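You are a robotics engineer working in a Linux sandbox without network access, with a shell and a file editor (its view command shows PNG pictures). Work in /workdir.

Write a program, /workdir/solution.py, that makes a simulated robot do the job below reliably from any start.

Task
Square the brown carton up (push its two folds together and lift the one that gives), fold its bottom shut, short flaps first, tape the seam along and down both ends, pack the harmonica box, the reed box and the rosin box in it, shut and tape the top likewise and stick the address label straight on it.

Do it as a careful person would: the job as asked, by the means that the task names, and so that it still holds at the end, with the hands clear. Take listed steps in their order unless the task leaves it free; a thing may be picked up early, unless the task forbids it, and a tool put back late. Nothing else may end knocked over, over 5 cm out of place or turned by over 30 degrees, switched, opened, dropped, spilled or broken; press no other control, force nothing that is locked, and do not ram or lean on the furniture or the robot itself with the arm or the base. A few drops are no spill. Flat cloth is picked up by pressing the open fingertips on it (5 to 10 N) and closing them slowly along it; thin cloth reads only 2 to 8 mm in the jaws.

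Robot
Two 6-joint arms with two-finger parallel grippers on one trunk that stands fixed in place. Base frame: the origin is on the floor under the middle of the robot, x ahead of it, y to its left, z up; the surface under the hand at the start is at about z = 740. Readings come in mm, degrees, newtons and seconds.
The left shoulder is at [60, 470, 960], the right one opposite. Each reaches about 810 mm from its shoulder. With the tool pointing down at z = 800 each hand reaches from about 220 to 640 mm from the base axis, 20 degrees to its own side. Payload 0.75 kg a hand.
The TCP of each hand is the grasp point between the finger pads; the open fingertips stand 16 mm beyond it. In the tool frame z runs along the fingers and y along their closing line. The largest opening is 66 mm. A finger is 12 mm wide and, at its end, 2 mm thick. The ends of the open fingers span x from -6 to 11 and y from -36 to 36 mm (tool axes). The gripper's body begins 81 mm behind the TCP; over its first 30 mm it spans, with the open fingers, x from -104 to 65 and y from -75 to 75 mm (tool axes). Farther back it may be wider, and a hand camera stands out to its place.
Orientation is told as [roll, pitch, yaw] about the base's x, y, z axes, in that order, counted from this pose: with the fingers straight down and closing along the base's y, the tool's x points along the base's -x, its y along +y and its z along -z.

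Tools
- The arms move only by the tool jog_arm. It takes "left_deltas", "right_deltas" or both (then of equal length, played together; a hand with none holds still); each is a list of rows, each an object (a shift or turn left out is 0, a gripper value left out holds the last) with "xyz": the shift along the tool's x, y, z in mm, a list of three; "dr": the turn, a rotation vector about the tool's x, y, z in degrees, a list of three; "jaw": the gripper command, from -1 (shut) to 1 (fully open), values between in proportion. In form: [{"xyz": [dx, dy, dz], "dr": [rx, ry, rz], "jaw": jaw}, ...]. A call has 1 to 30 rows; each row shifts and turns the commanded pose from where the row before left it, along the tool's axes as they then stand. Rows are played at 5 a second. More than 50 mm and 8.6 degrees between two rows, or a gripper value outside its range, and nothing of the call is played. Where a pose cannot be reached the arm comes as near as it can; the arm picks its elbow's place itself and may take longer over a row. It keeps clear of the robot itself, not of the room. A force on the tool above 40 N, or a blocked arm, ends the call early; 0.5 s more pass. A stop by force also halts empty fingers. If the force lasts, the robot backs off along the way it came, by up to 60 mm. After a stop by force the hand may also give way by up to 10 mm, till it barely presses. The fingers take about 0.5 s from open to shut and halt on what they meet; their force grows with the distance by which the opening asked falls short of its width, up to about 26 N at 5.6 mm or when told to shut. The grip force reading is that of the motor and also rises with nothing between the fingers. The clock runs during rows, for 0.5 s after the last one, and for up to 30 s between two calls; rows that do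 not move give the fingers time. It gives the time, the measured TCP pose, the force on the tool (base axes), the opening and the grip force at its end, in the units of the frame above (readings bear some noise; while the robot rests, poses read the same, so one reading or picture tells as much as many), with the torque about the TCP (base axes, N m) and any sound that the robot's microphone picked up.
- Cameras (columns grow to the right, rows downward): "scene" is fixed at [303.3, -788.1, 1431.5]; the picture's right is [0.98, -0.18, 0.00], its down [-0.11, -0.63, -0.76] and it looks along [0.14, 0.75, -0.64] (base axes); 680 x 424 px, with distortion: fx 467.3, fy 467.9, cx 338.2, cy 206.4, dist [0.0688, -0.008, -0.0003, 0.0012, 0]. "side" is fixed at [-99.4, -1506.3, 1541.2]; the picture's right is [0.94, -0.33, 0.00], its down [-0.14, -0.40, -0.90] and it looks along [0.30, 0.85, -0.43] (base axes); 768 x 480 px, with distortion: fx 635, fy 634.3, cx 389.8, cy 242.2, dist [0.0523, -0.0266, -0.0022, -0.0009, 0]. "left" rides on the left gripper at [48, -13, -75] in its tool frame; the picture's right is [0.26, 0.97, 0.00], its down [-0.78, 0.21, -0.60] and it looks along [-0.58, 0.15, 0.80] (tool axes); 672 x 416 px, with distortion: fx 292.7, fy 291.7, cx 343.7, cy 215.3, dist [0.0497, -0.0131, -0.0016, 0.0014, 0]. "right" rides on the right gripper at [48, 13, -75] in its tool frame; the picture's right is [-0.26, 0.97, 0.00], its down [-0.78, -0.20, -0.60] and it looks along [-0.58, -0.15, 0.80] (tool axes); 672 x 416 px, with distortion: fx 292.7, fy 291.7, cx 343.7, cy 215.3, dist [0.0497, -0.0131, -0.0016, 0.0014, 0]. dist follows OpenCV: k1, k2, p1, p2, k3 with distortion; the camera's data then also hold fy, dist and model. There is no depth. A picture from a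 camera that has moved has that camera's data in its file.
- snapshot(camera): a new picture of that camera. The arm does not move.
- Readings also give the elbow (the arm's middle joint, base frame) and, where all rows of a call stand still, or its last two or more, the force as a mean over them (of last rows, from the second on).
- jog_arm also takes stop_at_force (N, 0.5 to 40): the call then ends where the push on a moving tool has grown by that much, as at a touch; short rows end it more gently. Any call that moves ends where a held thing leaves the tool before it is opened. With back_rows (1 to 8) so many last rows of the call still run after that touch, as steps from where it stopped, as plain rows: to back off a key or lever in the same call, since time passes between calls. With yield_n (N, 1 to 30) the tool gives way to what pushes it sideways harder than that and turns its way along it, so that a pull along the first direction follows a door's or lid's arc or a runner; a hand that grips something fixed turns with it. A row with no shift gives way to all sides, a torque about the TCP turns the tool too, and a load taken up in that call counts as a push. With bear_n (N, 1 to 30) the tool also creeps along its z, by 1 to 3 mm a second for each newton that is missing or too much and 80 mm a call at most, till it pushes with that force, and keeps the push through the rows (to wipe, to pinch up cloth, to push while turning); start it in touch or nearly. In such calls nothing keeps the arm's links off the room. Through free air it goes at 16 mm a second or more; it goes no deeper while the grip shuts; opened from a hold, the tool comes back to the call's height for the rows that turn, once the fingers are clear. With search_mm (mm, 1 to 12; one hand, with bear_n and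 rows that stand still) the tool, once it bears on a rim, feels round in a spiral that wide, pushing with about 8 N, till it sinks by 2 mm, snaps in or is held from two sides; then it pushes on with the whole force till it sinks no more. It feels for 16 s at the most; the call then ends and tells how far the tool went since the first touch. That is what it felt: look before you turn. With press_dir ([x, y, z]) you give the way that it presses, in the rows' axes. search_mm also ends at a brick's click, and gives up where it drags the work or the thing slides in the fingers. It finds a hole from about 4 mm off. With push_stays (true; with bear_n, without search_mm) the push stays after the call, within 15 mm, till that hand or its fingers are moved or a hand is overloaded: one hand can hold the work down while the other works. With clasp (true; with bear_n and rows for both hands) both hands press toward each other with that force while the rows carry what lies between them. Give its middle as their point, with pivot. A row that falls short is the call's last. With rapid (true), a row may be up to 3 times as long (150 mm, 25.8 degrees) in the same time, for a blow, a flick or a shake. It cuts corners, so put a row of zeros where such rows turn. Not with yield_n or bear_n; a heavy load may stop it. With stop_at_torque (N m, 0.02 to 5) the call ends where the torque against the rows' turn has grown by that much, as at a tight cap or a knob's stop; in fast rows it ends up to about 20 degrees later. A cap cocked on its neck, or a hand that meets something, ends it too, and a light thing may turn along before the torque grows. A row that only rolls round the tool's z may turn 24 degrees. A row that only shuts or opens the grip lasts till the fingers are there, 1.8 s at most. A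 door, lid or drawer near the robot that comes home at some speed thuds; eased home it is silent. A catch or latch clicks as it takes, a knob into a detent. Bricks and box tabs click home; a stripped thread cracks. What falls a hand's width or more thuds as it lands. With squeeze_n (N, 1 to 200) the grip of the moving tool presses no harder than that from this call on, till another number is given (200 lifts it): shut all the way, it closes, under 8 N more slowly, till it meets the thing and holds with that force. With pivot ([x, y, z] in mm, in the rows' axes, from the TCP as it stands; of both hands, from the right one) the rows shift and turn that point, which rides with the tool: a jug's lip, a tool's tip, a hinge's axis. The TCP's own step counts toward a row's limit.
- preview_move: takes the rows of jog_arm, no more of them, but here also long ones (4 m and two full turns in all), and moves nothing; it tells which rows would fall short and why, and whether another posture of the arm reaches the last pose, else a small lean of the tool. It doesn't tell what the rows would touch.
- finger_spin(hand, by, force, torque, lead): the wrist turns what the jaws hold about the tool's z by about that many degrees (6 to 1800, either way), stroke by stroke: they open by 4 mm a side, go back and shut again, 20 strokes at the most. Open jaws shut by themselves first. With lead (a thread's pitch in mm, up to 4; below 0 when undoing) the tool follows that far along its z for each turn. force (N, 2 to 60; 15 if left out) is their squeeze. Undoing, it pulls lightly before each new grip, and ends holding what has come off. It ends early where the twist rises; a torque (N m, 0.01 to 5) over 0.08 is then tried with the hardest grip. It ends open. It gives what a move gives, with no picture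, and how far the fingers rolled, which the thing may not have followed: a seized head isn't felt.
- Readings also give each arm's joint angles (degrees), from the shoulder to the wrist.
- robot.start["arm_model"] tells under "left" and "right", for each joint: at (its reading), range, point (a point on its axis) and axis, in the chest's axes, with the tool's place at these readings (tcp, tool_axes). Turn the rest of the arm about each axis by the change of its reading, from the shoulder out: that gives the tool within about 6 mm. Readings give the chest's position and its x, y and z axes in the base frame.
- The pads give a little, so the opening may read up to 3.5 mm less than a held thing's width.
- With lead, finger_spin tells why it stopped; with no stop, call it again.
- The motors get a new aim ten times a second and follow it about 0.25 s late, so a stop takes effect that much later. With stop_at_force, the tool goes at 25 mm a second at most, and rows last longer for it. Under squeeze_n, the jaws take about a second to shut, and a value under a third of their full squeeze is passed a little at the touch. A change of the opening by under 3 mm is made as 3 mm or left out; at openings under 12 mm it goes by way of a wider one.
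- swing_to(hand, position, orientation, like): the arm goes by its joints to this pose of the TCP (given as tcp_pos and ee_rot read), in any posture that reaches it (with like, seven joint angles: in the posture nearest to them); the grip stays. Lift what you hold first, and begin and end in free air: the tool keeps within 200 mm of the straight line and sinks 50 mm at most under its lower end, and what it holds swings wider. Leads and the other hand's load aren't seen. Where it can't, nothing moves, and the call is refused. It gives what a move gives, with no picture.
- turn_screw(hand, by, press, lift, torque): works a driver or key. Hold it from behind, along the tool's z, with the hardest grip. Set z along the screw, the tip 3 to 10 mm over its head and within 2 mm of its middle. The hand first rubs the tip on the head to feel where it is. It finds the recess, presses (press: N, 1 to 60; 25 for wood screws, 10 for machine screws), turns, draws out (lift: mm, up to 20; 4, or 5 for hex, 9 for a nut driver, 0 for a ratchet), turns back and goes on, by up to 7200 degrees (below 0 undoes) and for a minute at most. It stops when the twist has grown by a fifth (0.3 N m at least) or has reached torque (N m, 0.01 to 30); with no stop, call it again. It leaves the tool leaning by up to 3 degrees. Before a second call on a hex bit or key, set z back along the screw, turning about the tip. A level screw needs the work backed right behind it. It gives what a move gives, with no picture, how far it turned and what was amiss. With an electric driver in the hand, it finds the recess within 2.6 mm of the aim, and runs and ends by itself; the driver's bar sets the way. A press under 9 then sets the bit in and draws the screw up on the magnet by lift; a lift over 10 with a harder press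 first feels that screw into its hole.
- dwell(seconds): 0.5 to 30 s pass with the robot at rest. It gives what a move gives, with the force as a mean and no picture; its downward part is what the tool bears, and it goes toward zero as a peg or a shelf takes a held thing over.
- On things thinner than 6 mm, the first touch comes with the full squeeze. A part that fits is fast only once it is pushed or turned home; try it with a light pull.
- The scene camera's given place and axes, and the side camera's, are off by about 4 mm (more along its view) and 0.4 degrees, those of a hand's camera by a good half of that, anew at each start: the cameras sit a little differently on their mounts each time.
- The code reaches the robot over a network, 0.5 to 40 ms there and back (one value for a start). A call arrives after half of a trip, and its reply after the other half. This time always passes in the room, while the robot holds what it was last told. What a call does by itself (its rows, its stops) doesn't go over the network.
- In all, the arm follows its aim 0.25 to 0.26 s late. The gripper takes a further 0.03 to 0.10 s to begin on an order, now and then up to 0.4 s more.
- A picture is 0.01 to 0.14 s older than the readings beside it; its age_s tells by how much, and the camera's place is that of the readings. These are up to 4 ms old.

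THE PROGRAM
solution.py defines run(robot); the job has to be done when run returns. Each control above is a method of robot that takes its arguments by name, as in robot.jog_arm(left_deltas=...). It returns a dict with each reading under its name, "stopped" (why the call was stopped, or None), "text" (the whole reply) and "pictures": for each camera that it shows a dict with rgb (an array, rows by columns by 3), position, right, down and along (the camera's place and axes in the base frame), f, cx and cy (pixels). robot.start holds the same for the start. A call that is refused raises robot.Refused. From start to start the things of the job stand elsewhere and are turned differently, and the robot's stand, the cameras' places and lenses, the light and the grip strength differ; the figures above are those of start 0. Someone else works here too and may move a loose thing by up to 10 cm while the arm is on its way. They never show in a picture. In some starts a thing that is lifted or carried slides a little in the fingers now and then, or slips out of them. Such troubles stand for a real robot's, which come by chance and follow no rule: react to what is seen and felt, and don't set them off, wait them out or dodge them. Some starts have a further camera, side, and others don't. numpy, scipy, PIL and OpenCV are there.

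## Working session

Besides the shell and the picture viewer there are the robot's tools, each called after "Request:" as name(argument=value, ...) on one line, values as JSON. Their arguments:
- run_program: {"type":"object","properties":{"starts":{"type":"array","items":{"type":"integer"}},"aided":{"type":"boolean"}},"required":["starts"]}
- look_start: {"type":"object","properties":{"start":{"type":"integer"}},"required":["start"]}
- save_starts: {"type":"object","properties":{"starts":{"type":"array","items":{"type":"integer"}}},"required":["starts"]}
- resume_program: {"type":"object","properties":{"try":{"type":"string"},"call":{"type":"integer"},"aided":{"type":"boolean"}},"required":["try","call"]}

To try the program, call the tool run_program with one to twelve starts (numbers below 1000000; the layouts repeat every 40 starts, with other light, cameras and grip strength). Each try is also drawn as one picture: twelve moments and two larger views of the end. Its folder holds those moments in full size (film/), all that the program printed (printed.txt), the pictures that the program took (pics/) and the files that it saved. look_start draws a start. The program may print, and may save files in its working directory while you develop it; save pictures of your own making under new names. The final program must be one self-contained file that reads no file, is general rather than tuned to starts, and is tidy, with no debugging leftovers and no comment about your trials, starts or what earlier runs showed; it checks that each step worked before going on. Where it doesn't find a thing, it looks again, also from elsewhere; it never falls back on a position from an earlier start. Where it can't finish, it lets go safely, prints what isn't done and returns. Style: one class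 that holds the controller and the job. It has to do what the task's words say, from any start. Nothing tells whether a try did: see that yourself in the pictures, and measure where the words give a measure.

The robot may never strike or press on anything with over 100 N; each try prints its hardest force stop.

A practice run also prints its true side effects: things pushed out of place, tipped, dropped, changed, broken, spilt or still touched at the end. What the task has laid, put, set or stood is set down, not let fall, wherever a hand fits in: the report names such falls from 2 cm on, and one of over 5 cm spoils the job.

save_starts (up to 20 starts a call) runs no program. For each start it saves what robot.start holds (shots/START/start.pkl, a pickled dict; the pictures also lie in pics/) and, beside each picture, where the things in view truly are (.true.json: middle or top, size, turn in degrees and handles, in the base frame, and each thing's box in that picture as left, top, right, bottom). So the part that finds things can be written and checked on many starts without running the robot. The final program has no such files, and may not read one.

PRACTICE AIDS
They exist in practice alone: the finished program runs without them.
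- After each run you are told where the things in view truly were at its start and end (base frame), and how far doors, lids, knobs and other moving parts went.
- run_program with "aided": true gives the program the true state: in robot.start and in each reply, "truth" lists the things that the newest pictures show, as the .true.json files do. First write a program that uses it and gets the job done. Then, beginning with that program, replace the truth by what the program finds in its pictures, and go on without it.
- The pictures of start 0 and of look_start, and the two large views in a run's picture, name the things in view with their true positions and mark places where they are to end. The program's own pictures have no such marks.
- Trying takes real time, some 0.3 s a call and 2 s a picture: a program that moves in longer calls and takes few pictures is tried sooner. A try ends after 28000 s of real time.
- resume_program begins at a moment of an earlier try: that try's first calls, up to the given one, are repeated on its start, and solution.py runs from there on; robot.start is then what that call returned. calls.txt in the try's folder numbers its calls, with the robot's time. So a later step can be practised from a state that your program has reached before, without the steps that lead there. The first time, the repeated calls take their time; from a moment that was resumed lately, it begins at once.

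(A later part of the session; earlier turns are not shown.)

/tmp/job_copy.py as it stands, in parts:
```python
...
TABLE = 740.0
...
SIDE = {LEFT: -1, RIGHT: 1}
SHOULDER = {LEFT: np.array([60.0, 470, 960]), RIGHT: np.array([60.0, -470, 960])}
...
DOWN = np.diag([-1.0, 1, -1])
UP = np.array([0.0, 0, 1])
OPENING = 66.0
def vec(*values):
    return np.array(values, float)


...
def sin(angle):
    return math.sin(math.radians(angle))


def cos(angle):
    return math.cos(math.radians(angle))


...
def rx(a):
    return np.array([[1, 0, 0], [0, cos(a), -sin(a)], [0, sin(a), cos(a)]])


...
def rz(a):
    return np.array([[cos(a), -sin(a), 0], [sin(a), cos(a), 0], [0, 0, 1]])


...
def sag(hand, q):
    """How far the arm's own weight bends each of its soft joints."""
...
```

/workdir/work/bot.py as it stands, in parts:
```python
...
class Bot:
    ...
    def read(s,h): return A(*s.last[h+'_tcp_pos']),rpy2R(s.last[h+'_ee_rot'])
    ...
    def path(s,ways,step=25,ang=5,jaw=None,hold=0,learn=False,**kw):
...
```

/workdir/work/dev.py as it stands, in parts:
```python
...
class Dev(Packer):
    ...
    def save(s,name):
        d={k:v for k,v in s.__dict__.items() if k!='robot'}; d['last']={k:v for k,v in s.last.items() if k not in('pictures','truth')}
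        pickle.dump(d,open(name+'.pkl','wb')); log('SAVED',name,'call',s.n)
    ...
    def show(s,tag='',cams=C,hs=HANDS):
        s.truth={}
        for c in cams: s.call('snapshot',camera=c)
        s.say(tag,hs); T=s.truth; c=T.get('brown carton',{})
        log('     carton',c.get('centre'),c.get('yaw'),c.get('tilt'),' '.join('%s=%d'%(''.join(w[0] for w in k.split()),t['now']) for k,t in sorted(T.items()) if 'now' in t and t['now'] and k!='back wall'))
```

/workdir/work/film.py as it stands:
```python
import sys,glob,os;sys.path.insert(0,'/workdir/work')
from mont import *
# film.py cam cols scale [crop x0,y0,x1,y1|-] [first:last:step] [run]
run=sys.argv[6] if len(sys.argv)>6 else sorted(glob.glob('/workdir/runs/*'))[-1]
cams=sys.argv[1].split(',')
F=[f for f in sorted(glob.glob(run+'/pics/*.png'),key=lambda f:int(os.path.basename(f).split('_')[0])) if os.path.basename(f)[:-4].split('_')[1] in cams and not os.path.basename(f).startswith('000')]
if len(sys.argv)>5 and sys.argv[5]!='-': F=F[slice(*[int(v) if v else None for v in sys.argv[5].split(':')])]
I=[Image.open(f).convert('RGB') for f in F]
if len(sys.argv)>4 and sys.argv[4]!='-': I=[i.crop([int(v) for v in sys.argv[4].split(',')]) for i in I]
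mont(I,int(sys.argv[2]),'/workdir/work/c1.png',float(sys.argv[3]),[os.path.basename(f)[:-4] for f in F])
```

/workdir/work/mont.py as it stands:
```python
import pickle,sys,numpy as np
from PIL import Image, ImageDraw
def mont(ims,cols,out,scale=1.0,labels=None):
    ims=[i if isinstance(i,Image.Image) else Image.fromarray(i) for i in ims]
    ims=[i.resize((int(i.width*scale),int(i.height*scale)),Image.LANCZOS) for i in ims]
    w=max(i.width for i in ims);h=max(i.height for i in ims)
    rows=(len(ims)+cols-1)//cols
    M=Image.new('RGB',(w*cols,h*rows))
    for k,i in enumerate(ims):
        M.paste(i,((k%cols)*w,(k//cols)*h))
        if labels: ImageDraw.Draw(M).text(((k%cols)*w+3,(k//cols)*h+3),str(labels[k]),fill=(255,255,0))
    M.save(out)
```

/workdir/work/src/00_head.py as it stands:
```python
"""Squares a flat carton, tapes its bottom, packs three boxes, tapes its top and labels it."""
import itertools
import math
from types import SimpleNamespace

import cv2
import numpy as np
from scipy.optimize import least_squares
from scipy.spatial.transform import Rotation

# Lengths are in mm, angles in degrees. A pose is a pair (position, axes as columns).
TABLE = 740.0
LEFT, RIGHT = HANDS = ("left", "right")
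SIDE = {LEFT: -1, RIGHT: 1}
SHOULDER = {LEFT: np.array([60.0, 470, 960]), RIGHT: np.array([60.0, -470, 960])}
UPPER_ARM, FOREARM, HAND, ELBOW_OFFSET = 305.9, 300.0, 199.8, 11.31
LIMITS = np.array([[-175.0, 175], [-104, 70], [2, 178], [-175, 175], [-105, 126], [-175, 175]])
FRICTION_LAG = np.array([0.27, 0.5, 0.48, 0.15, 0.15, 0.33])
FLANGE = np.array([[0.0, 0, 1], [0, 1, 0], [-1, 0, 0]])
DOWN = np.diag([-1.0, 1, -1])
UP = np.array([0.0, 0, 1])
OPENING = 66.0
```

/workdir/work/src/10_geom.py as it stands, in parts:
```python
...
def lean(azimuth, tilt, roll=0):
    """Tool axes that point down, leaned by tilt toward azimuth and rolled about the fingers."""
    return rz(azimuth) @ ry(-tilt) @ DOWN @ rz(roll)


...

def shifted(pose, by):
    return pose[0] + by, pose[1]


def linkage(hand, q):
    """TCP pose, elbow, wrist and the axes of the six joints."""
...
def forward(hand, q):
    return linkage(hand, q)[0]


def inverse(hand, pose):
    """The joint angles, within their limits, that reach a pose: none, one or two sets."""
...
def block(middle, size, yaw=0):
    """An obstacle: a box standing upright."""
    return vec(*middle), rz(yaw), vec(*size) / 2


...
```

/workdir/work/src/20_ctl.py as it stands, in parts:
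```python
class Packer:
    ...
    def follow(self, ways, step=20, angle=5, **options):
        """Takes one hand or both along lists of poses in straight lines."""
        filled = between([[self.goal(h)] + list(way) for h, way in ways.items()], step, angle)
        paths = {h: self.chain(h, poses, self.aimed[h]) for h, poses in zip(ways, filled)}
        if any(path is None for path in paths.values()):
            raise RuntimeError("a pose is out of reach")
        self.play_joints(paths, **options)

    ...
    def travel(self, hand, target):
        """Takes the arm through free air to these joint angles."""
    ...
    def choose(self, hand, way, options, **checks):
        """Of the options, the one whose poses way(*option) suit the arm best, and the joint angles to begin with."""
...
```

Request:
run_program(starts=[1], aided=true)

```text
start 1: the program ran to its end; ended at 144 s after 56 calls; force stops 0; side effects: none; picture: runs/032_start1/film.png
truly, at the start (base frame, mm): brown carton middle [390.0, -165.0, 742.0], turned -90.0 degrees; harmonica box middle [274.0, 33.0, 755.0], turned 102.0 degrees; brown carton inside top [345.0, -165.0, 828.0], turned -90.0 degrees; reed box middle [369.0, 109.0, 753.0], turned -75.0 degrees; rosin box middle [513.0, 178.0, 754.0], turned 156.0 degrees; address label middle [520.0, 70.0, 815.0], turned -90.0 degrees; brown carton back wall middle [390.0, -335.0, 752.0], turned to 178.0 degrees (shut 90.0, open 0.0); brown carton back top flap middle [484.0, -335.0, 752.0], turned to 0.0 degrees (shut 90.0, open 0.0); brown carton front top flap middle [484.0, -165.0, 742.0], turned to 0.0 degrees (shut 90.0, open 0.0); brown carton left wall middle [390.0, -130.0, 749.0], turned to 2.0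 degrees (shut 90.0, open 0.0); brown carton left top flap middle [480.0, -130.0, 749.0], turned to 0.0 degrees (shut 90.0, open 0.0); brown carton back bottom flap middle [296.0, -335.0, 752.0], turned to 0.0 degrees (shut 90.0, open 0.0); brown carton front bottom flap middle [296.0, -165.0, 742.0], turned to 0.0 degrees (shut 90.0, open 0.0); brown carton left bottom flap middle [300.0, -130.0, 749.0], turned to 0.0 degrees (shut 90.0, open 0.0); label feeder middle [546.0, 70.0, 777.0], turned -90.0 degrees; blue tape gun middle [414.0, -586.0, 769.0], turned 10.0 degrees
truly, at the end (base frame, mm): brown carton middle [397.0, -272.0, 742.0], turned -89.0 degrees; harmonica box middle [274.0, 33.0, 755.0], turned 102.0 degrees; reed box middle [369.0, 109.0, 753.0], turned -75.0 degrees; rosin box middle [513.0, 178.0, 754.0], turned 156.0 degrees; address label middle [520.0, 70.0, 815.0], turned -90.0 degrees; brown carton right wall middle [398.0, -388.0, 829.0], turned to 94.2 degrees (shut 90.0, open 0.0); brown carton back wall middle [397.0, -260.0, 915.0], turned to 85.8 degrees (shut 90.0, open 0.0); brown carton right bottom flap middle [308.0, -389.0, 828.0], turned to 0.0 degrees (shut 90.0, open 0.0); brown carton right top flap middle [488.0, -387.0, 828.0], turned to 0.0 degrees (shut 90.0, open 0.0); brown carton back bottom flap middle [303.0, -260.0, 915.0], turned to 0.0 degrees (shut 90.0, open 0.0); brown carton back top flap middle [491.0, -259.0, 915.0], turned to 0.0 degrees (shut 90.0, open 0.0); label feeder middle [546.0, 70.0, 777.0], turned -90.0 degrees; brown carton front bottom flap middle [303.0, -273.0, 742.0], turned to 0.2 degrees (shut 90.0, open 0.0); brown carton front top flap middle [491.0, -271.0, 742.0], turned to 0.2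 degrees (shut 90.0, open 0.0); blue tape gun middle [414.0, -586.0, 769.0], turned 10.0 degrees; brown carton left wall middle [396.0, -144.0, 828.0], turned to 94.2 degrees (shut 90.0, open 0.0)
truly, parts that move: brown carton back wall turns from 90 (shut) to 0 (open) degrees: 178 at the start, 45 to 178 on the way, 85.8 at the end; brown carton back top flap turns from 90 (shut) to 0 (open) degrees: 0 at the start, 0 to 0 on the way, 0 at the end; brown carton front top flap turns from 90 (shut) to 0 (open) degrees: 0 at the start, 0 to 0.2 on the way, 0.2 at the end; brown carton left wall turns from 90 (shut) to 0 (open) degrees: 2 at the start, 2 to 135 on the way, 94.2 at the end; brown carton left top flap turns from 90 (shut) to 0 (open) degrees: 0 at the start, 0 to 0 on the way, 0 at the end; brown carton back bottom flap turns from 90 (shut) to 0 (open) degrees: 0 at the start, 0 to 0 on the way, 0 at the end; brown carton front bottom flap turns from 90 (shut) to 0 (open) degrees: 0 at the start, 0 to 0.2 on the way, 0.2 at the end; brown carton left bottom flap turns from 90 (shut) to 0 (open) degrees: 0 at the start, 0 to 0 on the way, -0 at the end
```

```bash
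cd /workdir; work/lg; python3 work/film.py side 4 0.6 160,40,680,400 3:
```

```text
   left chooses (90,) score 12
   right chooses () score 29
in #10 t=26 L p[387 -37 756] e[-0.2 -2.3  5.1] F[-6  9  4] g0.0 R p[ 388 -467  758] e[ 1.6 -2.9  0.4] F[ 3 -4 -2] g0.0
     carton [390.0, -166.0, 742.0] -90.0 0 lw=2
free #16 t=39 L p[387 -37 753] e[4.4 0.3 2.6] F[-3  5  2] g0.0 R p[ 389 -478  891] e[2.3 1.1 1.6] F[-1  0 -4] g0.0
     carton [394.0, -167.0, 742.0] -89.0 0 lw=14
   right chooses (90,) score 29
70 #24 t=60 L p[392 -35 753] e[9.1 2.7 2.5] F[-2  5  4] g0.0 R p[ 394 -311  913] e[ 3.6 -5.3  4. ] F[-1 -4  0] g65.9
     carton [398.0, -166.0, 742.0] -89.0 0 lw=72 rw=72
shift #27 t=62 L p[396 -73 752] e[ 8.8  3.9 -0.9] F[-3  8  2] g0.0 R p[ 392 -355  911] e[ 1.8 -4.   2.1] F[ 5 -1  3] g65.9
     carton [400.0, -206.0, 743.0] -91.0 0 fbf=0 lw=70 rw=70
87 #30 t=64 L p[395 -74 751] e[ 8.4  3.1 -1.2] F[-2  6  1] g0.0 R p[ 395 -317  921] e[ 3.3 -3.3  6.8] F[-6 -5  9] g65.9
     carton [400.0, -207.0, 743.0] -90.0 1 fbf=0 ftf=0 lw=85 rw=85
87 #33 t=65 L p[395 -74 751] e[ 8.4  3.1 -1.3] F[-2  6  1] g0.0 R p[ 396 -307  922] e[ 3.6 -1.8  7.4] F[-6 -4  7] g65.9
     carton [400.0, -207.0, 743.0] -90.0 1 fbf=0 ftf=0 lw=89 rw=89
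87 #36 t=66 L p[395 -74 751] e[ 8.3  3.  -1.4] F[-1  6  1] g0.0 R p[ 396 -306  921] e[ 3.7 -0.   7.3] F[-3 -2  7] g65.9
     carton [401.0, -207.0, 743.0] -90.0 1 fbf=0 ftf=0 lw=89 rw=89
87 #39 t=67 L p[395 -74 751] e[ 7.6  2.5 -1.5] F[-3  6  1] g0.0 R p[ 396 -307  921] e[4.  1.2 7.3] F[1 0 8] g65.9
     carton [400.0, -207.0, 743.0] -89.0 1 fbf=0 ftf=0 lw=89 rw=89
SAVED s1 call 39
100 #42 t=70 L p[386  10 817] e[-1.1 -2.9 -1.4] F[ 5 -6 -4] g0.0 R p[ 396 -275  918] e[ 4.  -0.2  6.3] F[-3 -4  5] g65.9
     carton [401.0, -206.0, 742.0] -89.0 0 fbf=0 lw=101 rw=101
110 #46 t=73 L p[388 137 939] e[ 0.6 -1.4 -0.1] F[ 6 -3 -2] g0.0 R p[ 395 -249  910] e[2.7 0.8 5.3] F[-3 -2  4] g65.9
     carton [401.0, -206.0, 742.0] -89.0 0 fbf=0 ftf=0 lw=111 rw=111
over #49 t=77 L p[387 137 939] e[ 0.4 -1.4 -0.3] F[ 4 -4 -3] g0.0 R p[ 391 -258  871] e[-1.1  5.2 12.6] F[-4  0 23] g65.7
     carton [397.0, -262.0, 742.0] -89.0 0 fbf=0 ftf=0 lw=135 rw=135
dwelt #53 t=138 L p[387 139 941] e[-0.3  0.5  2.5] F[ 1  1 -1] g0.0 R p[ 394 -259  871] e[ 1.9  5.  12.3] F[-3  0 18] g65.9
     carton [400.0, -261.0, 742.0] -89.0 0 fbf=0 ftf=0 lw=135 rw=135
free #56 t=144 L p[387 139 941] e[-0.3  0.5  2.7] F[ 1  0 -1] g0.0 R p[ 392 -394  960] e[0.1 0.2 0.7] F[ 0  1 -4] g65.5
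     carton [397.0, -272.0, 742.0] -89.0 0 fbf=0 ftf=0 lw=94 rw=94
SAVED s2 call 56
```

```bash
cd /workdir
cat > work/src/55_clasp.py <<'E'

    # ---- Turning the carton between both hands

    def carry(self, frames, squeeze=12):
        """Clasps the carton by its short walls and takes it through frames: poses of its middle, x toward the right."""
        def holds(hand, tilt, around, roll, depth):
            side = SIDE[hand]
            tool = rx(around) @ rz(90 + 90 * side) @ lean(0, 90 - tilt, roll)
            lead = max(-side * (tool @ vec(x, 0, 16))[0] for x in (-5, 9))
            grip = vec(side * (123.5 - depth + lead), 0, 0) - (tool @ vec(2, 0, 16)) * (0, 1, 1)
            return [(middle + axes @ grip, axes @ tool) for middle, axes in frames]

        def way(hand, *option):
            wide = holds(hand, *option, -35)
            return [wide[0], *holds(hand, *option, 0), wide[-1]]

        self.grip({h: OPENING for h in HANDS})
        chosen = {}
        for hand in HANDS:
            options = itertools.product((12, 25), range(0, 360, 30), (0, 180))
            chosen[hand], q = self.choose(hand, lambda *option: way(hand, *option), options, ignore=("carton",))
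            self.travel(hand, q)
        self.follow({h: [holds(h, *chosen[h], depth)[0] for depth in (-5, squeeze)] for h in HANDS}, step=6)
        self.show("clasp")
        self.follow({h: holds(h, *chosen[h], squeeze) for h in HANDS}, step=12, angle=4, hold=2)
        self.show("carried")
        self.follow({h: [holds(h, *chosen[h], depth)[-1] for depth in (-5, -35)] for h in HANDS}, step=6)
        self.show("free")

    def tumble(self, start, azimuth, place, end_azimuth, ahead, down, way=1):
        """Gives the carton a quarter turn about its length. It reaches from its middle by ahead to the side that goes
        down, and by down to the table."""
        frames = [(vec(*start, TABLE + down), rz(azimuth))]
        for f in np.linspace(0, 1, 7):
            height = down * cos(90 * f) + ahead * sin(90 * f) + 15
            frames.append((vec(*vec(*start) + f * (vec(*place) - start), TABLE + height),
                           rz(azimuth + f * (end_azimuth - azimuth)) @ rx(-90 * way * f)))
        self.carry(frames + [shifted(frames[-1], -13 * UP)])
E
cat > solution.py <<'E'
import sys; sys.path.insert(0,'/workdir/work')
from dev import *
def run(robot):
    b=Dev(robot,'032/s2')
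    b.room['carton']=block((397,-266,828),(276,260,178))
    b.tumble((397,-266),-89,(385,-200),-55,137,88.5)
    b.save('s3')
E
```

```text
(no output)
```

Request:
resume_program(try="032_start1", call=56, aided=true)

```text
start 1: the program crashed; ended at 161 s after 4 calls; force stops 1, the hardest at 52 N; side effects: post gun is still touched; post gun does not stay where it was left; picture: runs/033_start1/film.png
truly, at the start (base frame, mm): brown carton middle [390.0, -165.0, 742.0], turned -90.0 degrees; harmonica box middle [274.0, 33.0, 755.0], turned 102.0 degrees; brown carton inside top [345.0, -165.0, 828.0], turned -90.0 degrees; reed box middle [369.0, 109.0, 753.0], turned -75.0 degrees; rosin box middle [513.0, 178.0, 754.0], turned 156.0 degrees; address label middle [520.0, 70.0, 815.0], turned -90.0 degrees; brown carton back wall middle [390.0, -335.0, 752.0], turned to 178.0 degrees (shut 90.0, open 0.0); brown carton back top flap middle [484.0, -335.0, 752.0], turned to 0.0 degrees (shut 90.0, open 0.0); brown carton front top flap middle [484.0, -165.0, 742.0], turned to 0.0 degrees (shut 90.0, open 0.0); brown carton left wall middle [390.0, -130.0, 749.0], turned to 2.0 degrees (shut 90.0, open 0.0); brown carton left top flap middle [480.0, -130.0, 749.0], turned to 0.0 degrees (shut 90.0, open 0.0); brown carton back bottom flap middle [296.0, -335.0, 752.0], turned to 0.0 degrees (shut 90.0, open 0.0); brown carton front bottom flap middle [296.0, -165.0, 742.0], turned to 0.0 degrees (shut 90.0, open 0.0); brown carton left bottom flap middle [300.0, -130.0, 749.0], turned to 0.0 degrees (shut 90.0, open 0.0); label feeder middle [546.0, 70.0, 777.0], turned -90.0 degrees; blue tape gun middle [414.0, -586.0,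 769.0], turned 10.0 degrees
truly, at the end (base frame, mm): brown carton middle [397.0, -272.0, 742.0], turned -89.0 degrees; harmonica box middle [274.0, 33.0, 755.0], turned 102.0 degrees; reed box middle [369.0, 109.0, 753.0], turned -75.0 degrees; rosin box middle [513.0, 178.0, 754.0], turned 156.0 degrees; address label middle [520.0, 70.0, 815.0], turned -90.0 degrees; brown carton left wall middle [396.0, -144.0, 828.0], turned to 94.2 degrees (shut 90.0, open 0.0); brown carton right wall middle [398.0, -388.0, 829.0], turned to 94.2 degrees (shut 90.0, open 0.0); brown carton left bottom flap middle [306.0, -145.0, 828.0], turned to -0.0 degrees (shut 90.0, open 0.0); brown carton left top flap middle [486.0, -143.0, 828.0], turned to -0.0 degrees (shut 90.0, open 0.0); brown carton right top flap middle [488.0, -387.0, 828.0], turned to 0.0 degrees (shut 90.0, open 0.0); brown carton right bottom flap middle [308.0, -389.0, 828.0], turned to 0.0 degrees (shut 90.0, open 0.0); blue tape gun middle [426.0, -591.0, 772.0], turned 9.0 degrees; brown carton back wall middle [397.0, -260.0, 915.0], turned to 85.8 degrees (shut 90.0, open 0.0); brown carton back bottom flap middle [303.0, -260.0, 915.0], turned to 0.0 degrees (shut 90.0, open 0.0); brown carton back top flap middle [491.0, -259.0, 915.0], turned to 0.0 degrees (shut 90.0, open 0.0); brown carton front bottom flap middle [303.0, -273.0, 742.0], turned to 0.2 degrees (shut 90.0, open 0.0)
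truly, parts that move: brown carton back wall turns from 90 (shut) to 0 (open) degrees: 178 at the start, 45 to 178 on the way, 85.8 at the end; brown carton back top flap turns from 90 (shut) to 0 (open) degrees: 0 at the start, 0 to 0 on the way, 0 at the end; brown carton front top flap turns from 90 (shut) to 0 (open) degrees: 0 at the start, 0 to 0.2 on the way, 0.2 at the end; brown carton left wall turns from 90 (shut) to 0 (open) degrees: 2 at the start, 2 to 135 on the way, 94.2 at the end; brown carton left top flap turns from 90 (shut) to 0 (open) degrees: 0 at the start, 0 to 0 on the way, -0 at the end; brown carton back bottom flap turns from 90 (shut) to 0 (open) degrees: 0 at the start, 0 to 0 on the way, 0 at the end; brown carton front bottom flap turns from 90 (shut) to 0 (open) degrees: 0 at the start, 0 to 0.2 on the way, 0.2 at the end; brown carton left bottom flap turns from 90 (shut) to 0 (open) degrees: 0 at the start, 0 to 0 on the way, -0 at the end
Traceback (most recent call last):
  File "solution.py", line 6, in run
    b.tumble((397,-266),-89,(385,-200),-55,137,88.5)
    ~~~~~~~~^^^^^^^^^^^^^^^^^^^^^^^^^^^^^^^^^^^^^^^^
  File "/workdir/runs/033_start1/job_copy.py", line 524, in tumble
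    self.carry(frames + [shifted(frames[-1], -13 * UP)])
    ~~~~~~~~~~^^^^^^^^^^^^^^^^^^^^^^^^^^^^^^^^^^^^^^^^^^
  File "/workdir/runs/033_start1/job_copy.py", line 508, in carry
    self.travel(hand, q)
    ~~~~~~~~~~~^^^^^^^^^
  File "/workdir/runs/033_start1/job_copy.py", line 375, in travel
    self.play_joints({hand: self.route(hand, target)})
    ~~~~~~~~~~~~~~~~^^^^^^^^^^^^^^^^^^^^^^^^^^^^^^^^^^
  File "/workdir/runs/033_start1/job_copy.py", line 233, in play_joints
    raise RuntimeError("a move was stopped: " + stopped)
RuntimeError: a move was stopped: stopped in row 14 (right hand): the force on the tool passed its limit at 52 N (the readings are from after the stop); the commanded pose is now the measured one
```

```bash
cd /workdir; work/lg; python3 work/film.py side,scene 4 0.6 160,40,680,400 -6:
```

```text
   left chooses (25, 0, 0) score 18
   right chooses (12, 90, 180) score 13
  STOP stopped in row 14 (right hand): the force on the tool passed its limit at 52 N (the readings are from after the stop); the commanded pose is now the measured on
```

View /workdir/work/c1.png

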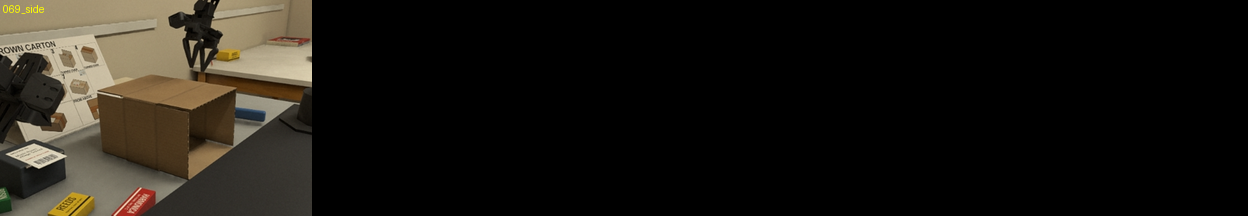

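```bash
cd /workdir; cat >> work/dev.py <<'E'
    def room1(s):
        s.room.update(feeder=block((535,70,778),(150,120,76)),gun=block((414,-586,769),(307,125,58),10),leaflet=block((770,-260,890),(240,340,300)),
            harmonica=block((274,33,755),(115,40,30),102),reed=block((369,109,753),(85,52,26),-75),rosin=block((513,178,754),(55,45,28),156))
E
sed -i "s/b=Dev(robot,'032\/s2')/b=Dev(robot,'032\/s2'); b.room1()/" solution.py
```

```text
(no output)
```

Request:
resume_program(try="032_start1", call=56, aided=true)

```text
start 1: the program crashed; ended at 151 s after 2 calls; force stops 0; side effects: none; picture: runs/034_start1/film.png
truly, at the start (base frame, mm): brown carton middle [390.0, -165.0, 742.0], turned -90.0 degrees; harmonica box middle [274.0, 33.0, 755.0], turned 102.0 degrees; brown carton inside top [345.0, -165.0, 828.0], turned -90.0 degrees; reed box middle [369.0, 109.0, 753.0], turned -75.0 degrees; rosin box middle [513.0, 178.0, 754.0], turned 156.0 degrees; address label middle [520.0, 70.0, 815.0], turned -90.0 degrees; brown carton back wall middle [390.0, -335.0, 752.0], turned to 178.0 degrees (shut 90.0, open 0.0); brown carton back top flap middle [484.0, -335.0, 752.0], turned to 0.0 degrees (shut 90.0, open 0.0); brown carton front top flap middle [484.0, -165.0, 742.0], turned to 0.0 degrees (shut 90.0, open 0.0); brown carton left wall middle [390.0, -130.0, 749.0], turned to 2.0 degrees (shut 90.0, open 0.0); brown carton left top flap middle [480.0, -130.0, 749.0], turned to 0.0 degrees (shut 90.0, open 0.0); brown carton back bottom flap middle [296.0, -335.0, 752.0], turned to 0.0 degrees (shut 90.0, open 0.0); brown carton front bottom flap middle [296.0, -165.0, 742.0], turned to 0.0 degrees (shut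 90.0, open 0.0); brown carton left bottom flap middle [300.0, -130.0, 749.0], turned to 0.0 degrees (shut 90.0, open 0.0); label feeder middle [546.0, 70.0, 777.0], turned -90.0 degrees; blue tape gun middle [414.0, -586.0, 769.0], turned 10.0 degrees
truly, at the end (base frame, mm): brown carton middle [397.0, -272.0, 742.0], turned -89.0 degrees; harmonica box middle [274.0, 33.0, 755.0], turned 102.0 degrees; reed box middle [369.0, 109.0, 753.0], turned -75.0 degrees; rosin box middle [513.0, 178.0, 754.0], turned 156.0 degrees; address label middle [520.0, 70.0, 815.0], turned -90.0 degrees; brown carton left wall middle [396.0, -144.0, 828.0], turned to 94.2 degrees (shut 90.0, open 0.0); brown carton left bottom flap middle [306.0, -145.0, 828.0], turned to -0.0 degrees (shut 90.0, open 0.0); brown carton left top flap middle [486.0, -143.0, 828.0], turned to -0.0 degrees (shut 90.0, open 0.0); brown carton right wall middle [398.0, -388.0, 829.0], turned to 94.2 degrees (shut 90.0, open 0.0); brown carton back wall middle [397.0, -260.0, 915.0], turned to 85.8 degrees (shut 90.0, open 0.0); brown carton right bottom flap middle [308.0, -389.0, 828.0], turned to 0.0 degrees (shut 90.0, open 0.0); brown carton right top flap middle [488.0, -387.0, 828.0], turned to 0.0 degrees (shut 90.0, open 0.0); brown carton back bottom flap middle [303.0, -260.0, 915.0], turned to 0.0 degrees (shut 90.0, open 0.0); brown carton back top flap middle [491.0, -259.0, 915.0], turned to 0.0 degrees (shut 90.0, open 0.0); brown carton front bottom flap middle [303.0, -273.0, 742.0], turned to 0.2 degrees (shut 90.0, open 0.0); brown carton front top flap middle [491.0, -271.0, 742.0], turned to 0.2 degrees (shut 90.0, open 0.0)
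truly, parts that move: brown carton back wall turns from 90 (shut) to 0 (open) degrees: 178 at the start, 85.8 to 178 on the way, 85.8 at the end; brown carton back top flap turns from 90 (shut) to 0 (open) degrees: 0 at the start, 0 to 0 on the way, 0 at the end; brown carton front top flap turns from 90 (shut) to 0 (open) degrees: 0 at the start, 0 to 0.2 on the way, 0.2 at the end; brown carton left wall turns from 90 (shut) to 0 (open) degrees: 2 at the start, 2 to 94.2 on the way, 94.2 at the end; brown carton left top flap turns from 90 (shut) to 0 (open) degrees: 0 at the start, 0 to 0 on the way, -0 at the end; brown carton back bottom flap turns from 90 (shut) to 0 (open) degrees: 0 at the start, 0 to 0 on the way, 0 at the end; brown carton front bottom flap turns from 90 (shut) to 0 (open) degrees: 0 at the start, 0 to 0.2 on the way, 0.2 at the end; brown carton left bottom flap turns from 90 (shut) to 0 (open) degrees: 0 at the start, 0 to 0 on the way, -0 at the end
Traceback (most recent call last):
  File "solution.py", line 6, in run
    b.tumble((397,-266),-89,(385,-200),-55,137,88.5)
    ~~~~~~~~^^^^^^^^^^^^^^^^^^^^^^^^^^^^^^^^^^^^^^^^
  File "/workdir/runs/034_start1/job_copy.py", line 524, in tumble
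    self.carry(frames + [shifted(frames[-1], -13 * UP)])
    ~~~~~~~~~~^^^^^^^^^^^^^^^^^^^^^^^^^^^^^^^^^^^^^^^^^^
  File "/workdir/runs/034_start1/job_copy.py", line 507, in carry
    chosen[hand], q = self.choose(hand, lambda *option: way(hand, *option), options, ignore=("carton",))
                      ~~~~~~~~~~~^^^^^^^^^^^^^^^^^^^^^^^^^^^^^^^^^^^^^^^^^^^^^^^^^^^^^^^^^^^^^^^^^^^^^^^
  File "/workdir/runs/034_start1/job_copy.py", line 406, in choose
    raise RuntimeError(f"the {hand} hand has no room or reach for the next move")
RuntimeError: the right hand has no room or reach for the next move
```

```bash
cd /workdir; work/lg; python3 work/film.py side,scene 4 0.6 160,40,680,400 -6:
```

```text
   left chooses (25, 0, 0) score 18
   right chooses (12, 240, 0) score -0
```

View /workdir/work/c1.png

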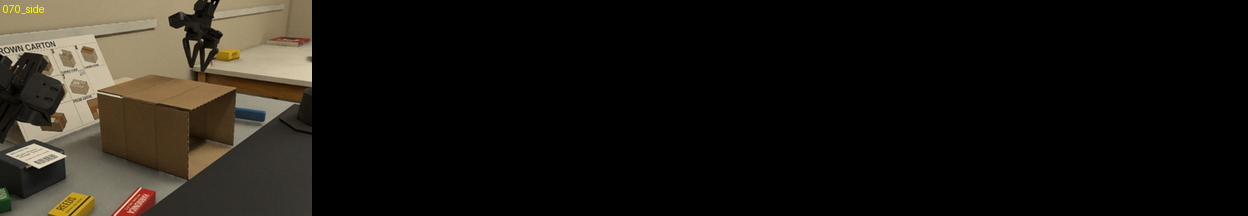

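```bash
cd /workdir; cat >> work/dev.py <<'E'
class FakeRobot:
    Refused=KeyError
    def __init__(s,i=1): s.start=pickle.load(open(f'/workdir/shots/{i}/start.pkl','rb'))
class Dry(Dev):
    quiet=False
    def call(s,name,**k):
        for h in HANDS:
            rows=k.get(h+'_deltas') or [{}]
            if 'jaw' in rows[-1]: s.last[h+'_finger_gap']=(rows[-1]['jaw']+1)*33
            q=s.aimed[h]-s.offset[h]; p,R=forward(h,q); s.last[h+'_joint angles']=np.insert(q,2,0); s.last[h+'_tcp_pos']=p
            s.last[h+'_ee_rot']=Rotation.from_matrix(R@DOWN.T).as_euler('xyz',degrees=True)
        s.last['clock']+=.5+.2*max(len(k.get(h+'_deltas',[])) for h in HANDS)
        return {'stopped':None}
    def note(s,*a):
        if not s.quiet: print('  ',*a)
    def show(s,*a,**k): pass
    def save(s,*a): pass
E
mkdir -p /tmp/dry; cd /tmp/dry; cat > t1.py <<'E'
import sys; sys.path.insert(0,'/workdir/work')
from dev import *
for y0 in (-266,-230):
  for end in [((385,-200),-55),((385,-200),-70),((370,-170),-55),((370,-200),-89)]:
    b=Dry(FakeRobot(),'032/s2'); b.room1()
    b.room['carton']=block((397,y0,828),(276,260,178)); t=time.time()
    print(y0,end)
    try: b.tumble((397,y0),-89,*end,137,88.5)
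    except RuntimeError as e: print(e)
    print(time.time()-t)
E
sed -i 's/itertools.product((12, 25), range(0, 360, 30)/itertools.product((15, 28, 38), range(0, 360, 30)/' /workdir/work/src/55_clasp.py; python3 t1.py
```

```text
-266 ((385, -200), -55)
   left chooses (28, 0, 0) score 18
   right chooses (15, 240, 0) score -0
the right hand has no room or reach for the next move
0.35379624366760254
-266 ((385, -200), -70)
   left chooses (28, 0, 0) score 18
   right chooses (15, 300, 0) score -0
the right hand has no room or reach for the next move
0.39523935317993164
-266 ((370, -170), -55)
   left chooses (28, 0, 0) score 18
   right chooses (28, 180, 180) score -1
the right hand has no room or reach for the next move
0.3690521717071533
-266 ((370, -200), -89)
   left chooses (15, 30, 0) score 16
   right chooses (28, 0, 0) score 15
0.7065489292144775
-230 ((385, -200), -55)
   left chooses (38, 0, 0) score 23
   right chooses (15, 240, 0) score -0
the right hand has no room or reach for the next move
0.39208483695983887
-230 ((385, -200), -70)
   left chooses (28, 0, 0) score 23
   right chooses (15, 0, 0) score 6
0.6526858806610107
-230 ((370, -170), -55)
   left chooses (38, 0, 0) score 23
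   right chooses (28, 180, 180) score -1
the right hand has no room or reach for the next move
0.40184664726257324
-230 ((370, -200), -89)
   left chooses (15, 30, 0) score 20
   right chooses (38, 60, 0) score 17
0.5144047737121582
```

```bash
cd /workdir; sed -i 's/(385,-200),-55/(375,-200),-89/' solution.py
```

```text
(no output)
```

Request:
resume_program(try="032_start1", call=56, aided=true)

```text
start 1: the program ran to its end; ended at 176 s after 15 calls; force stops 0; side effects: none; picture: runs/035_start1/film.png
truly, at the start (base frame, mm): brown carton middle [390.0, -165.0, 742.0], turned -90.0 degrees; harmonica box middle [274.0, 33.0, 755.0], turned 102.0 degrees; brown carton inside top [345.0, -165.0, 828.0], turned -90.0 degrees; reed box middle [369.0, 109.0, 753.0], turned -75.0 degrees; rosin box middle [513.0, 178.0, 754.0], turned 156.0 degrees; address label middle [520.0, 70.0, 815.0], turned -90.0 degrees; brown carton back wall middle [390.0, -335.0, 752.0], turned to 178.0 degrees (shut 90.0, open 0.0); brown carton back top flap middle [484.0, -335.0, 752.0], turned to 0.0 degrees (shut 90.0, open 0.0); brown carton front top flap middle [484.0, -165.0, 742.0], turned to 0.0 degrees (shut 90.0, open 0.0); brown carton left wall middle [390.0, -130.0, 749.0], turned to 2.0 degrees (shut 90.0, open 0.0); brown carton left top flap middle [480.0, -130.0, 749.0], turned to 0.0 degrees (shut 90.0, open 0.0); brown carton back bottom flap middle [296.0, -335.0, 752.0], turned to 0.0 degrees (shut 90.0, open 0.0); brown carton front bottom flap middle [296.0, -165.0, 742.0], turned to 0.0 degrees (shut 90.0, open 0.0); brown carton left bottom flap middle [300.0, -130.0, 749.0], turned to 0.0 degrees (shut 90.0, open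 0.0); label feeder middle [546.0, 70.0, 777.0], turned -90.0 degrees; blue tape gun middle [414.0, -586.0, 769.0], turned 10.0 degrees
truly, at the end (base frame, mm): brown carton middle [403.0, -229.0, 742.0], turned -89.0 degrees; harmonica box middle [274.0, 33.0, 755.0], turned 102.0 degrees; reed box middle [369.0, 109.0, 753.0], turned -75.0 degrees; rosin box middle [513.0, 178.0, 754.0], turned 156.0 degrees; address label middle [520.0, 70.0, 815.0], turned -90.0 degrees; brown carton right wall middle [405.0, -344.0, 829.0], turned to 94.4 degrees (shut 90.0, open 0.0); brown carton right bottom flap middle [315.0, -346.0, 828.0], turned to 0.0 degrees (shut 90.0, open 0.0); brown carton left wall middle [400.0, -100.0, 828.0], turned to 94.4 degrees (shut 90.0, open 0.0); brown carton left bottom flap middle [310.0, -102.0, 828.0], turned to -0.0 degrees (shut 90.0, open 0.0); brown carton right top flap middle [495.0, -342.0, 828.0], turned to 0.0 degrees (shut 90.0, open 0.0); brown carton left top flap middle [490.0, -99.0, 828.0], turned to -0.0 degrees (shut 90.0, open 0.0); brown carton back wall middle [402.0, -216.0, 915.0], turned to 85.6 degrees (shut 90.0, open 0.0); brown carton back bottom flap middle [308.0, -217.0, 915.0], turned to 0.0 degrees (shut 90.0, open 0.0); brown carton back top flap middle [496.0, -214.0, 915.0], turned to 0.0 degrees (shut 90.0, open 0.0); brown carton front bottom flap middle [309.0, -231.0, 742.0], turned to 0.2 degrees (shut 90.0, open 0.0); label feeder middle [546.0, 70.0, 777.0], turned -90.0 degrees
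truly, parts that move: brown carton back wall turns from 90 (shut) to 0 (open) degrees: 178 at the start, 62.2 to 178 on the way, 85.6 at the end; brown carton back top flap turns from 90 (shut) to 0 (open) degrees: 0 at the start, 0 to 0 on the way, 0 at the end; brown carton front top flap turns from 90 (shut) to 0 (open) degrees: 0 at the start, 0 to 0.8 on the way, 0.8 at the end; brown carton left wall turns from 90 (shut) to 0 (open) degrees: 2 at the start, 2 to 117.8 on the way, 94.4 at the end; brown carton left top flap turns from 90 (shut) to 0 (open) degrees: 0 at the start, 0 to 0 on the way, -0 at the end; brown carton back bottom flap turns from 90 (shut) to 0 (open) degrees: 0 at the start, 0 to 0 on the way, 0 at the end; brown carton front bottom flap turns from 90 (shut) to 0 (open) degrees: 0 at the start, 0 to 0.2 on the way, 0.2 at the end; brown carton left bottom flap turns from 90 (shut) to 0 (open) degrees: 0 at the start, 0 to 0 on the way, -0 at the end
```

```bash
cd /workdir; work/lg; python3 work/film.py side,scene 4 0.6 160,40,680,400 -6:
```

```text
   left chooses (15, 30, 0) score 16
   right chooses (28, 0, 0) score 14
clasp #64 t=166 L p[ 406 -129  835] e[13.9  8.8  1.4] F[-7 19  7] g65.9 R p[ 401 -407  837] e[  2.  -12.7  -0.6] F[  4 -12  -2] g65.5
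     carton [410.0, -277.0, 742.0] -91.0 0 fbf=0 lw=95 rw=95
carried #68 t=174 L p[392 -62 883] e[13.6 10.   1.1] F[-7 13  4] g65.9 R p[ 392 -339  887] e[  6.  -11.6   8.2] F[-2 -8  9] g64.3
     carton [409.0, -235.0, 765.0] -92.0 11 fbf=0 ftf=0 lw=117 rw=117
free #71 t=176 L p[376 -25 878] e[-1.6 -0.3 -3.7] F[ 7 -6 -5] g65.9 R p[ 388 -375  880] e[ 0.7 -0.6  0.8] F[-5  2  3] g65.5
     carton [403.0, -229.0, 742.0] -89.0 0 fbf=0 lw=94 rw=94
SAVED s3 call 71
```

View /workdir/work/c1.png

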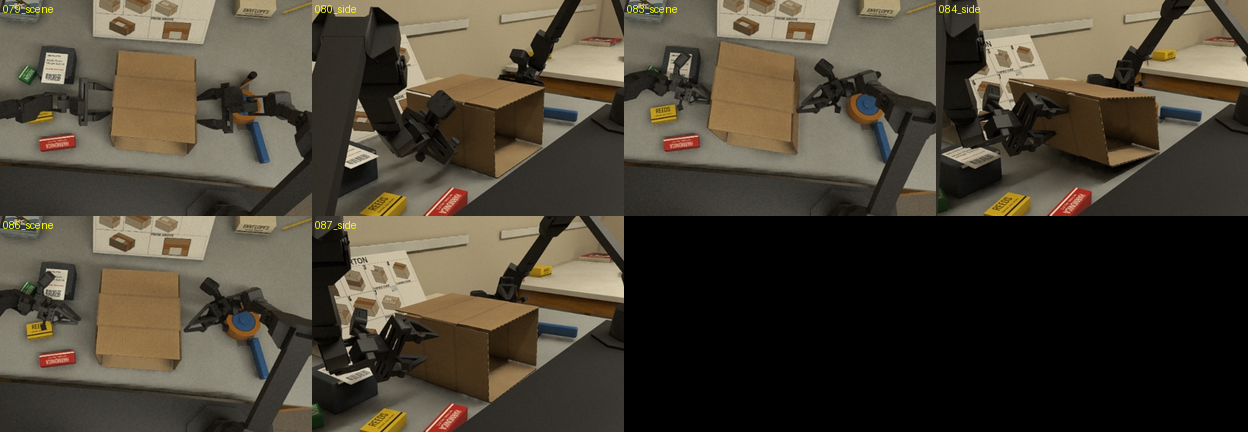

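```bash
cd /tmp/dry; cat > k.py <<'E'
import sys,glob; sys.path.insert(0,'/workdir/work')
from dev import *
np.set_printoptions(precision=3)
for f in ['026','027','028','029']:
  D=[]; fh=open(glob.glob(f'/workdir/runs/{f}*/trk.pkl')[0],'rb')
  try:
    while 1: D.append(pickle.load(fh))
  except EOFError: pass
  if f=='028': D=D[:8]
  if f=='026': ALL=[]
  ALL+=D
for h in HANDS:
    X=[];Y=[];S=[]
    for d in ALL:
        q,cmd,F,M=d[h]; qc=min(inverse(h,cmd),key=lambda c:abs(c-q).max()); (p,R),e,w,ax=linkage(h,q); pt=[SHOULDER[h]]*2+[e,w,w,w]
        X.append([a@(np.cross((p-c)/1000,F)+M) for a,c in zip(ax,pt)]); Y.append(q-qc); S.append(sag(h,q))
    X,Y,S=map(np.array,(X,Y,S))
    for j in range(6):
        A_=np.column_stack([X[:,j],S[:,j] if j else np.ones(len(X))]); c=np.linalg.lstsq(A_,Y[:,j],rcond=None)[0]; print(h,j,c,'res',(Y[:,j]-A_@c).std().round(3),'range',X[:,j].min().round(2),X[:,j].max().round(2))
E
python3 k.py
```

```text
left 0 [ 0.604 -0.254] res 0.39 range -3.91 0.68
left 1 [0.26  0.829] res 0.392 range -5.6 0.99
left 2 [0.235 0.81 ] res 0.136 range -2.73 4.29
left 3 [ 1.383 -0.773] res 0.453 range -0.99 0.13
left 4 [0.151 4.26 ] res 0.222 range -2.1 1.11
left 5 [5.032 4.625] res 0.487 range -0.3 0.16
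right 0 [0.744 0.026] res 0.3 range -6.94 0.35
right 1 [0.305 1.145] res 0.309 range -3.23 1.73
right 2 [0.324 0.931] res 0.227 range -3.92 1.93
right 3 [0.65  1.271] res 0.365 range -2.48 0.57
right 4 [ 0.347 -0.32 ] res 0.3 range -2.83 3.81
right 5 [ 1.653 -6.895] res 0.32 range -0.31 0.24
```

```bash
cd /tmp/dry; cat >> k.py <<'E'
print()
for h in HANDS:
    X=[];Y=[];Q=[]
    for d in ALL:
        q,cmd,F,M=d[h]; qc=min(inverse(h,cmd),key=lambda c:abs(c-q).max()); (p,R),e,w,ax=linkage(h,q); pt=[SHOULDER[h]]*2+[e,w,w,w]
        X.append([a@(np.cross((p-c)/1000,F)+M) for a,c in zip(ax,pt)]); Y.append(q-qc); Q.append(q)
    X,Y,Q=[np.diff(np.array(v),axis=0) for v in (X,Y,Q)]; m=abs(Q).max(1)<6
    for j in range(6):
        c=X[m,j]@Y[m,j]/(X[m,j]@X[m,j]); print(h,j,m.sum(),round(c,3),'res',(Y[m,j]-c*X[m,j]).std().round(3),'range',abs(X[m,j]).max().round(2))
E
python3 k.py | tail -12
```

```text
left 0 32 0.43 res 0.223 range 4.52
left 1 32 -0.06 res 0.143 range 3.35
left 2 32 0.23 res 0.112 range 3.26
left 3 32 -0.342 res 0.198 range 0.36
left 4 32 -0.222 res 0.272 range 1.56
left 5 32 3.004 res 0.259 range 0.45
right 0 12 0.806 res 0.33 range 6.09
right 1 12 0.351 res 0.241 range 2.87
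right 2 12 0.31 res 0.203 range 2.15
right 3 12 0.682 res 0.354 range 2.37
right 4 12 0.342 res 0.127 range 2.06
right 5 12 2.582 res 0.224 range 0.48
```

```bash
cd /workdir; python3 - <<'E'
s=open('work/src/00_head.py').read()
s=s.replace("FLANGE =","SOFTNESS = np.array([0.8, 0.32, 0.31, 0.7, 0.4, 2.5])  # degrees that a joint gives for each N m\nFLANGE =")
open('work/src/00_head.py','w').write(s)
s=open('work/src/10_geom.py').read()
s=s.replace('''def shifted(pose, by):''','''def touching(point, axes, toward):
    """The pose in which the shut fingertips, coming toward a face, meet it at a point."""
    corner = vec(2, 0, 16) + np.clip(5 * axes.T @ toward, -1, 1) * (7, 2, 0)
    return point - axes @ corner, axes


def pressing(hand, pose, force):
    """The pose to aim at so that the soft arm, held at this pose, pushes with this force."""
    for q in inverse(hand, pose):
        _, elbow, wrist, joints = linkage(hand, q)
        levers = pose[0] - np.array([SHOULDER[hand]] * 2 + [elbow] + [wrist] * 3)
        return forward(hand, q + SOFTNESS * np.sum(np.cross(levers / 1000, force) * joints, axis=1))
    return pose


def shifted(pose, by):''')
open('work/src/10_geom.py','w').write(s)
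E
cat > work/src/55_clasp.py <<'E'

    # ---- Turning the carton between both hands

    def hang(self, track, squeeze=7):
        """Clasps the short walls between the shut fingertips, between which the carton swings freely, and takes that
        axis along track: pairs of its middle and its azimuth from left to right."""
        def holds(hand, skew, tilt, roll, off=0, force=0):
            mean = (track[0][1] + track[-1][1]) / 2
            poses = []
            for middle, azimuth in track:
                inward = -SIDE[hand] * rz(azimuth)[:, 0]
                tool = lean((azimuth + mean) / 2 + 90 + 90 * SIDE[hand] + skew, tilt, roll)
                pose = touching(middle - (123.5 + off) * inward, tool, inward)
                poses.append(pressing(hand, pose, force * inward))
            return poses

        def way(hand, *option):
            wide = holds(hand, *option, 30)
            return [wide[0], *holds(hand, *option), wide[-1]]

        self.grip({h: 0 for h in HANDS})
        chosen, swing = {}, abs(track[0][1] - track[-1][1]) / 4
        options = [(skew, tilt, roll) for skew in (0, -15, 15) for tilt in (70, 62, 55) for roll in (0, 180)
                   if sin(tilt) * cos(abs(skew) + swing) > cos(41)]
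        for hand in HANDS:
            chosen[hand], q = self.choose(hand, lambda *option: way(hand, *option), options, ignore=("carton",))
            self.travel(hand, q)
        self.follow({h: [holds(h, *chosen[h], 4)[0], holds(h, *chosen[h], 0, squeeze)[0]] for h in HANDS}, step=6)
        self.show("clasp")
        for k in range(1, len(track)):
            self.follow({h: [holds(h, *chosen[h], 0, squeeze)[k]] for h in HANDS}, step=8, angle=4, hold=2)
            self.show("carried")
        self.follow({h: [holds(h, *chosen[h], off)[-1] for off in (4, 30)] for h in HANDS}, step=6)
        self.show("free")
E
cat > solution.py <<'E'
import sys; sys.path.insert(0,'/workdir/work')
from dev import *
def run(robot):
    b=Dev(robot,'032/s2'); b.room1()
    b.room['carton']=block((397,-266,828),(276,260,178))
    b.hang([(vec(367,-266,828.5),-89),(vec(367,-266,880),-89),(vec(367,-266,920),-89),(vec(370,-250,942),-85),(vec(385,-200,942),-55),(vec(385,-200,920),-55),(vec(385,-200,909),-55)])
    b.save('s3')
E
cd /tmp/dry; cat > dr.py <<'E'
import sys; sys.path.insert(0,'/workdir/work')
import dev
dev.Dev=dev.Dry
src=open('/workdir/solution.py').read(); g={}; exec(src,g); g['run'](dev.FakeRobot())
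E
python3 dr.py
```

```text
   left chooses (-15, 70, 0) score 17
   right chooses (0, 55, 0) score 22
```

Request:
resume_program(try="032_start1", call=56, aided=true)

```text
start 1: the program ran to its end; ended at 177 s after 28 calls; force stops 0; side effects: post carton back top is still touched; picture: runs/036_start1/film.png
truly, at the start (base frame, mm): brown carton middle [390.0, -165.0, 742.0], turned -90.0 degrees; harmonica box middle [274.0, 33.0, 755.0], turned 102.0 degrees; brown carton inside top [345.0, -165.0, 828.0], turned -90.0 degrees; reed box middle [369.0, 109.0, 753.0], turned -75.0 degrees; rosin box middle [513.0, 178.0, 754.0], turned 156.0 degrees; address label middle [520.0, 70.0, 815.0], turned -90.0 degrees; brown carton back wall middle [390.0, -335.0, 752.0], turned to 178.0 degrees (shut 90.0, open 0.0); brown carton back top flap middle [484.0, -335.0, 752.0], turned to 0.0 degrees (shut 90.0, open 0.0); brown carton front top flap middle [484.0, -165.0, 742.0], turned to 0.0 degrees (shut 90.0, open 0.0); brown carton left wall middle [390.0, -130.0, 749.0], turned to 2.0 degrees (shut 90.0, open 0.0); brown carton left top flap middle [480.0, -130.0, 749.0], turned to 0.0 degrees (shut 90.0, open 0.0); brown carton back bottom flap middle [296.0, -335.0, 752.0], turned to 0.0 degrees (shut 90.0, open 0.0); brown carton front bottom flap middle [296.0, -165.0, 742.0], turned to 0.0 degrees (shut 90.0, open 0.0); brown carton left bottom flap middle [300.0, -130.0, 749.0], turned to 0.0 degrees (shut 90.0, open 0.0); label feeder middle [546.0, 70.0, 777.0], turned -90.0 degrees; blue tape gun middle [414.0, -586.0, 769.0], turned 10.0 degrees
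truly, at the end (base frame, mm): brown carton middle [396.0, -273.0, 742.0], turned -89.0 degrees; harmonica box middle [274.0, 33.0, 755.0], turned 102.0 degrees; brown carton inside top [351.0, -274.0, 828.0], turned -89.0 degrees; reed box middle [369.0, 109.0, 753.0], turned -75.0 degrees; rosin box middle [513.0, 178.0, 754.0], turned 156.0 degrees; address label middle [520.0, 70.0, 815.0], turned -90.0 degrees; brown carton right top flap middle [488.0, -363.0, 824.0], turned to 0.0 degrees (shut 90.0, open 0.0); brown carton left bottom flap middle [302.0, -124.0, 823.0], turned to -0.0 degrees (shut 90.0, open 0.0); brown carton right wall middle [398.0, -365.0, 824.0], turned to 110.7 degrees (shut 90.0, open 0.0); brown carton back top flap middle [488.0, -211.0, 904.0], turned to 0.0 degrees (shut 90.0, open 0.0); brown carton left wall middle [392.0, -121.0, 823.0], turned to 110.7 degrees (shut 90.0, open 0.0); brown carton back wall middle [395.0, -213.0, 904.0], turned to 69.3 degrees (shut 90.0, open 0.0); brown carton back bottom flap middle [301.0, -215.0, 904.0], turned to 0.2 degrees (shut 90.0, open 0.0); brown carton front top flap middle [490.0, -271.0, 742.0], turned to 0.2 degrees (shut 90.0, open 0.0); brown carton right bottom flap middle [308.0, -367.0, 824.0], turned to 0.0 degrees (shut 90.0, open 0.0); brown carton left top flap middle [482.0, -119.0, 823.0], turned to -0.0 degrees (shut 90.0, open 0.0)
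truly, parts that move: brown carton back wall turns from 90 (shut) to 0 (open) degrees: 178 at the start, 64.8 to 178 on the way, 69.3 at the end; brown carton back top flap turns from 90 (shut) to 0 (open) degrees: 0 at the start, 0 to 0 on the way, 0 at the end; brown carton front top flap turns from 90 (shut) to 0 (open) degrees: 0 at the start, 0 to 0.2 on the way, 0.2 at the end; brown carton left wall turns from 90 (shut) to 0 (open) degrees: 2 at the start, 2 to 115.2 on the way, 110.7 at the end; brown carton left top flap turns from 90 (shut) to 0 (open) degrees: 0 at the start, 0 to 0 on the way, -0 at the end; brown carton back bottom flap turns from 90 (shut) to 0 (open) degrees: 0 at the start, 0 to 0.2 on the way, 0.2 at the end; brown carton front bottom flap turns from 90 (shut) to 0 (open) degrees: 0 at the start, 0 to 0.2 on the way, 0.2 at the end; brown carton left bottom flap turns from 90 (shut) to 0 (open) degrees: 0 at the start, 0 to 0 on the way, -0 at the end
```

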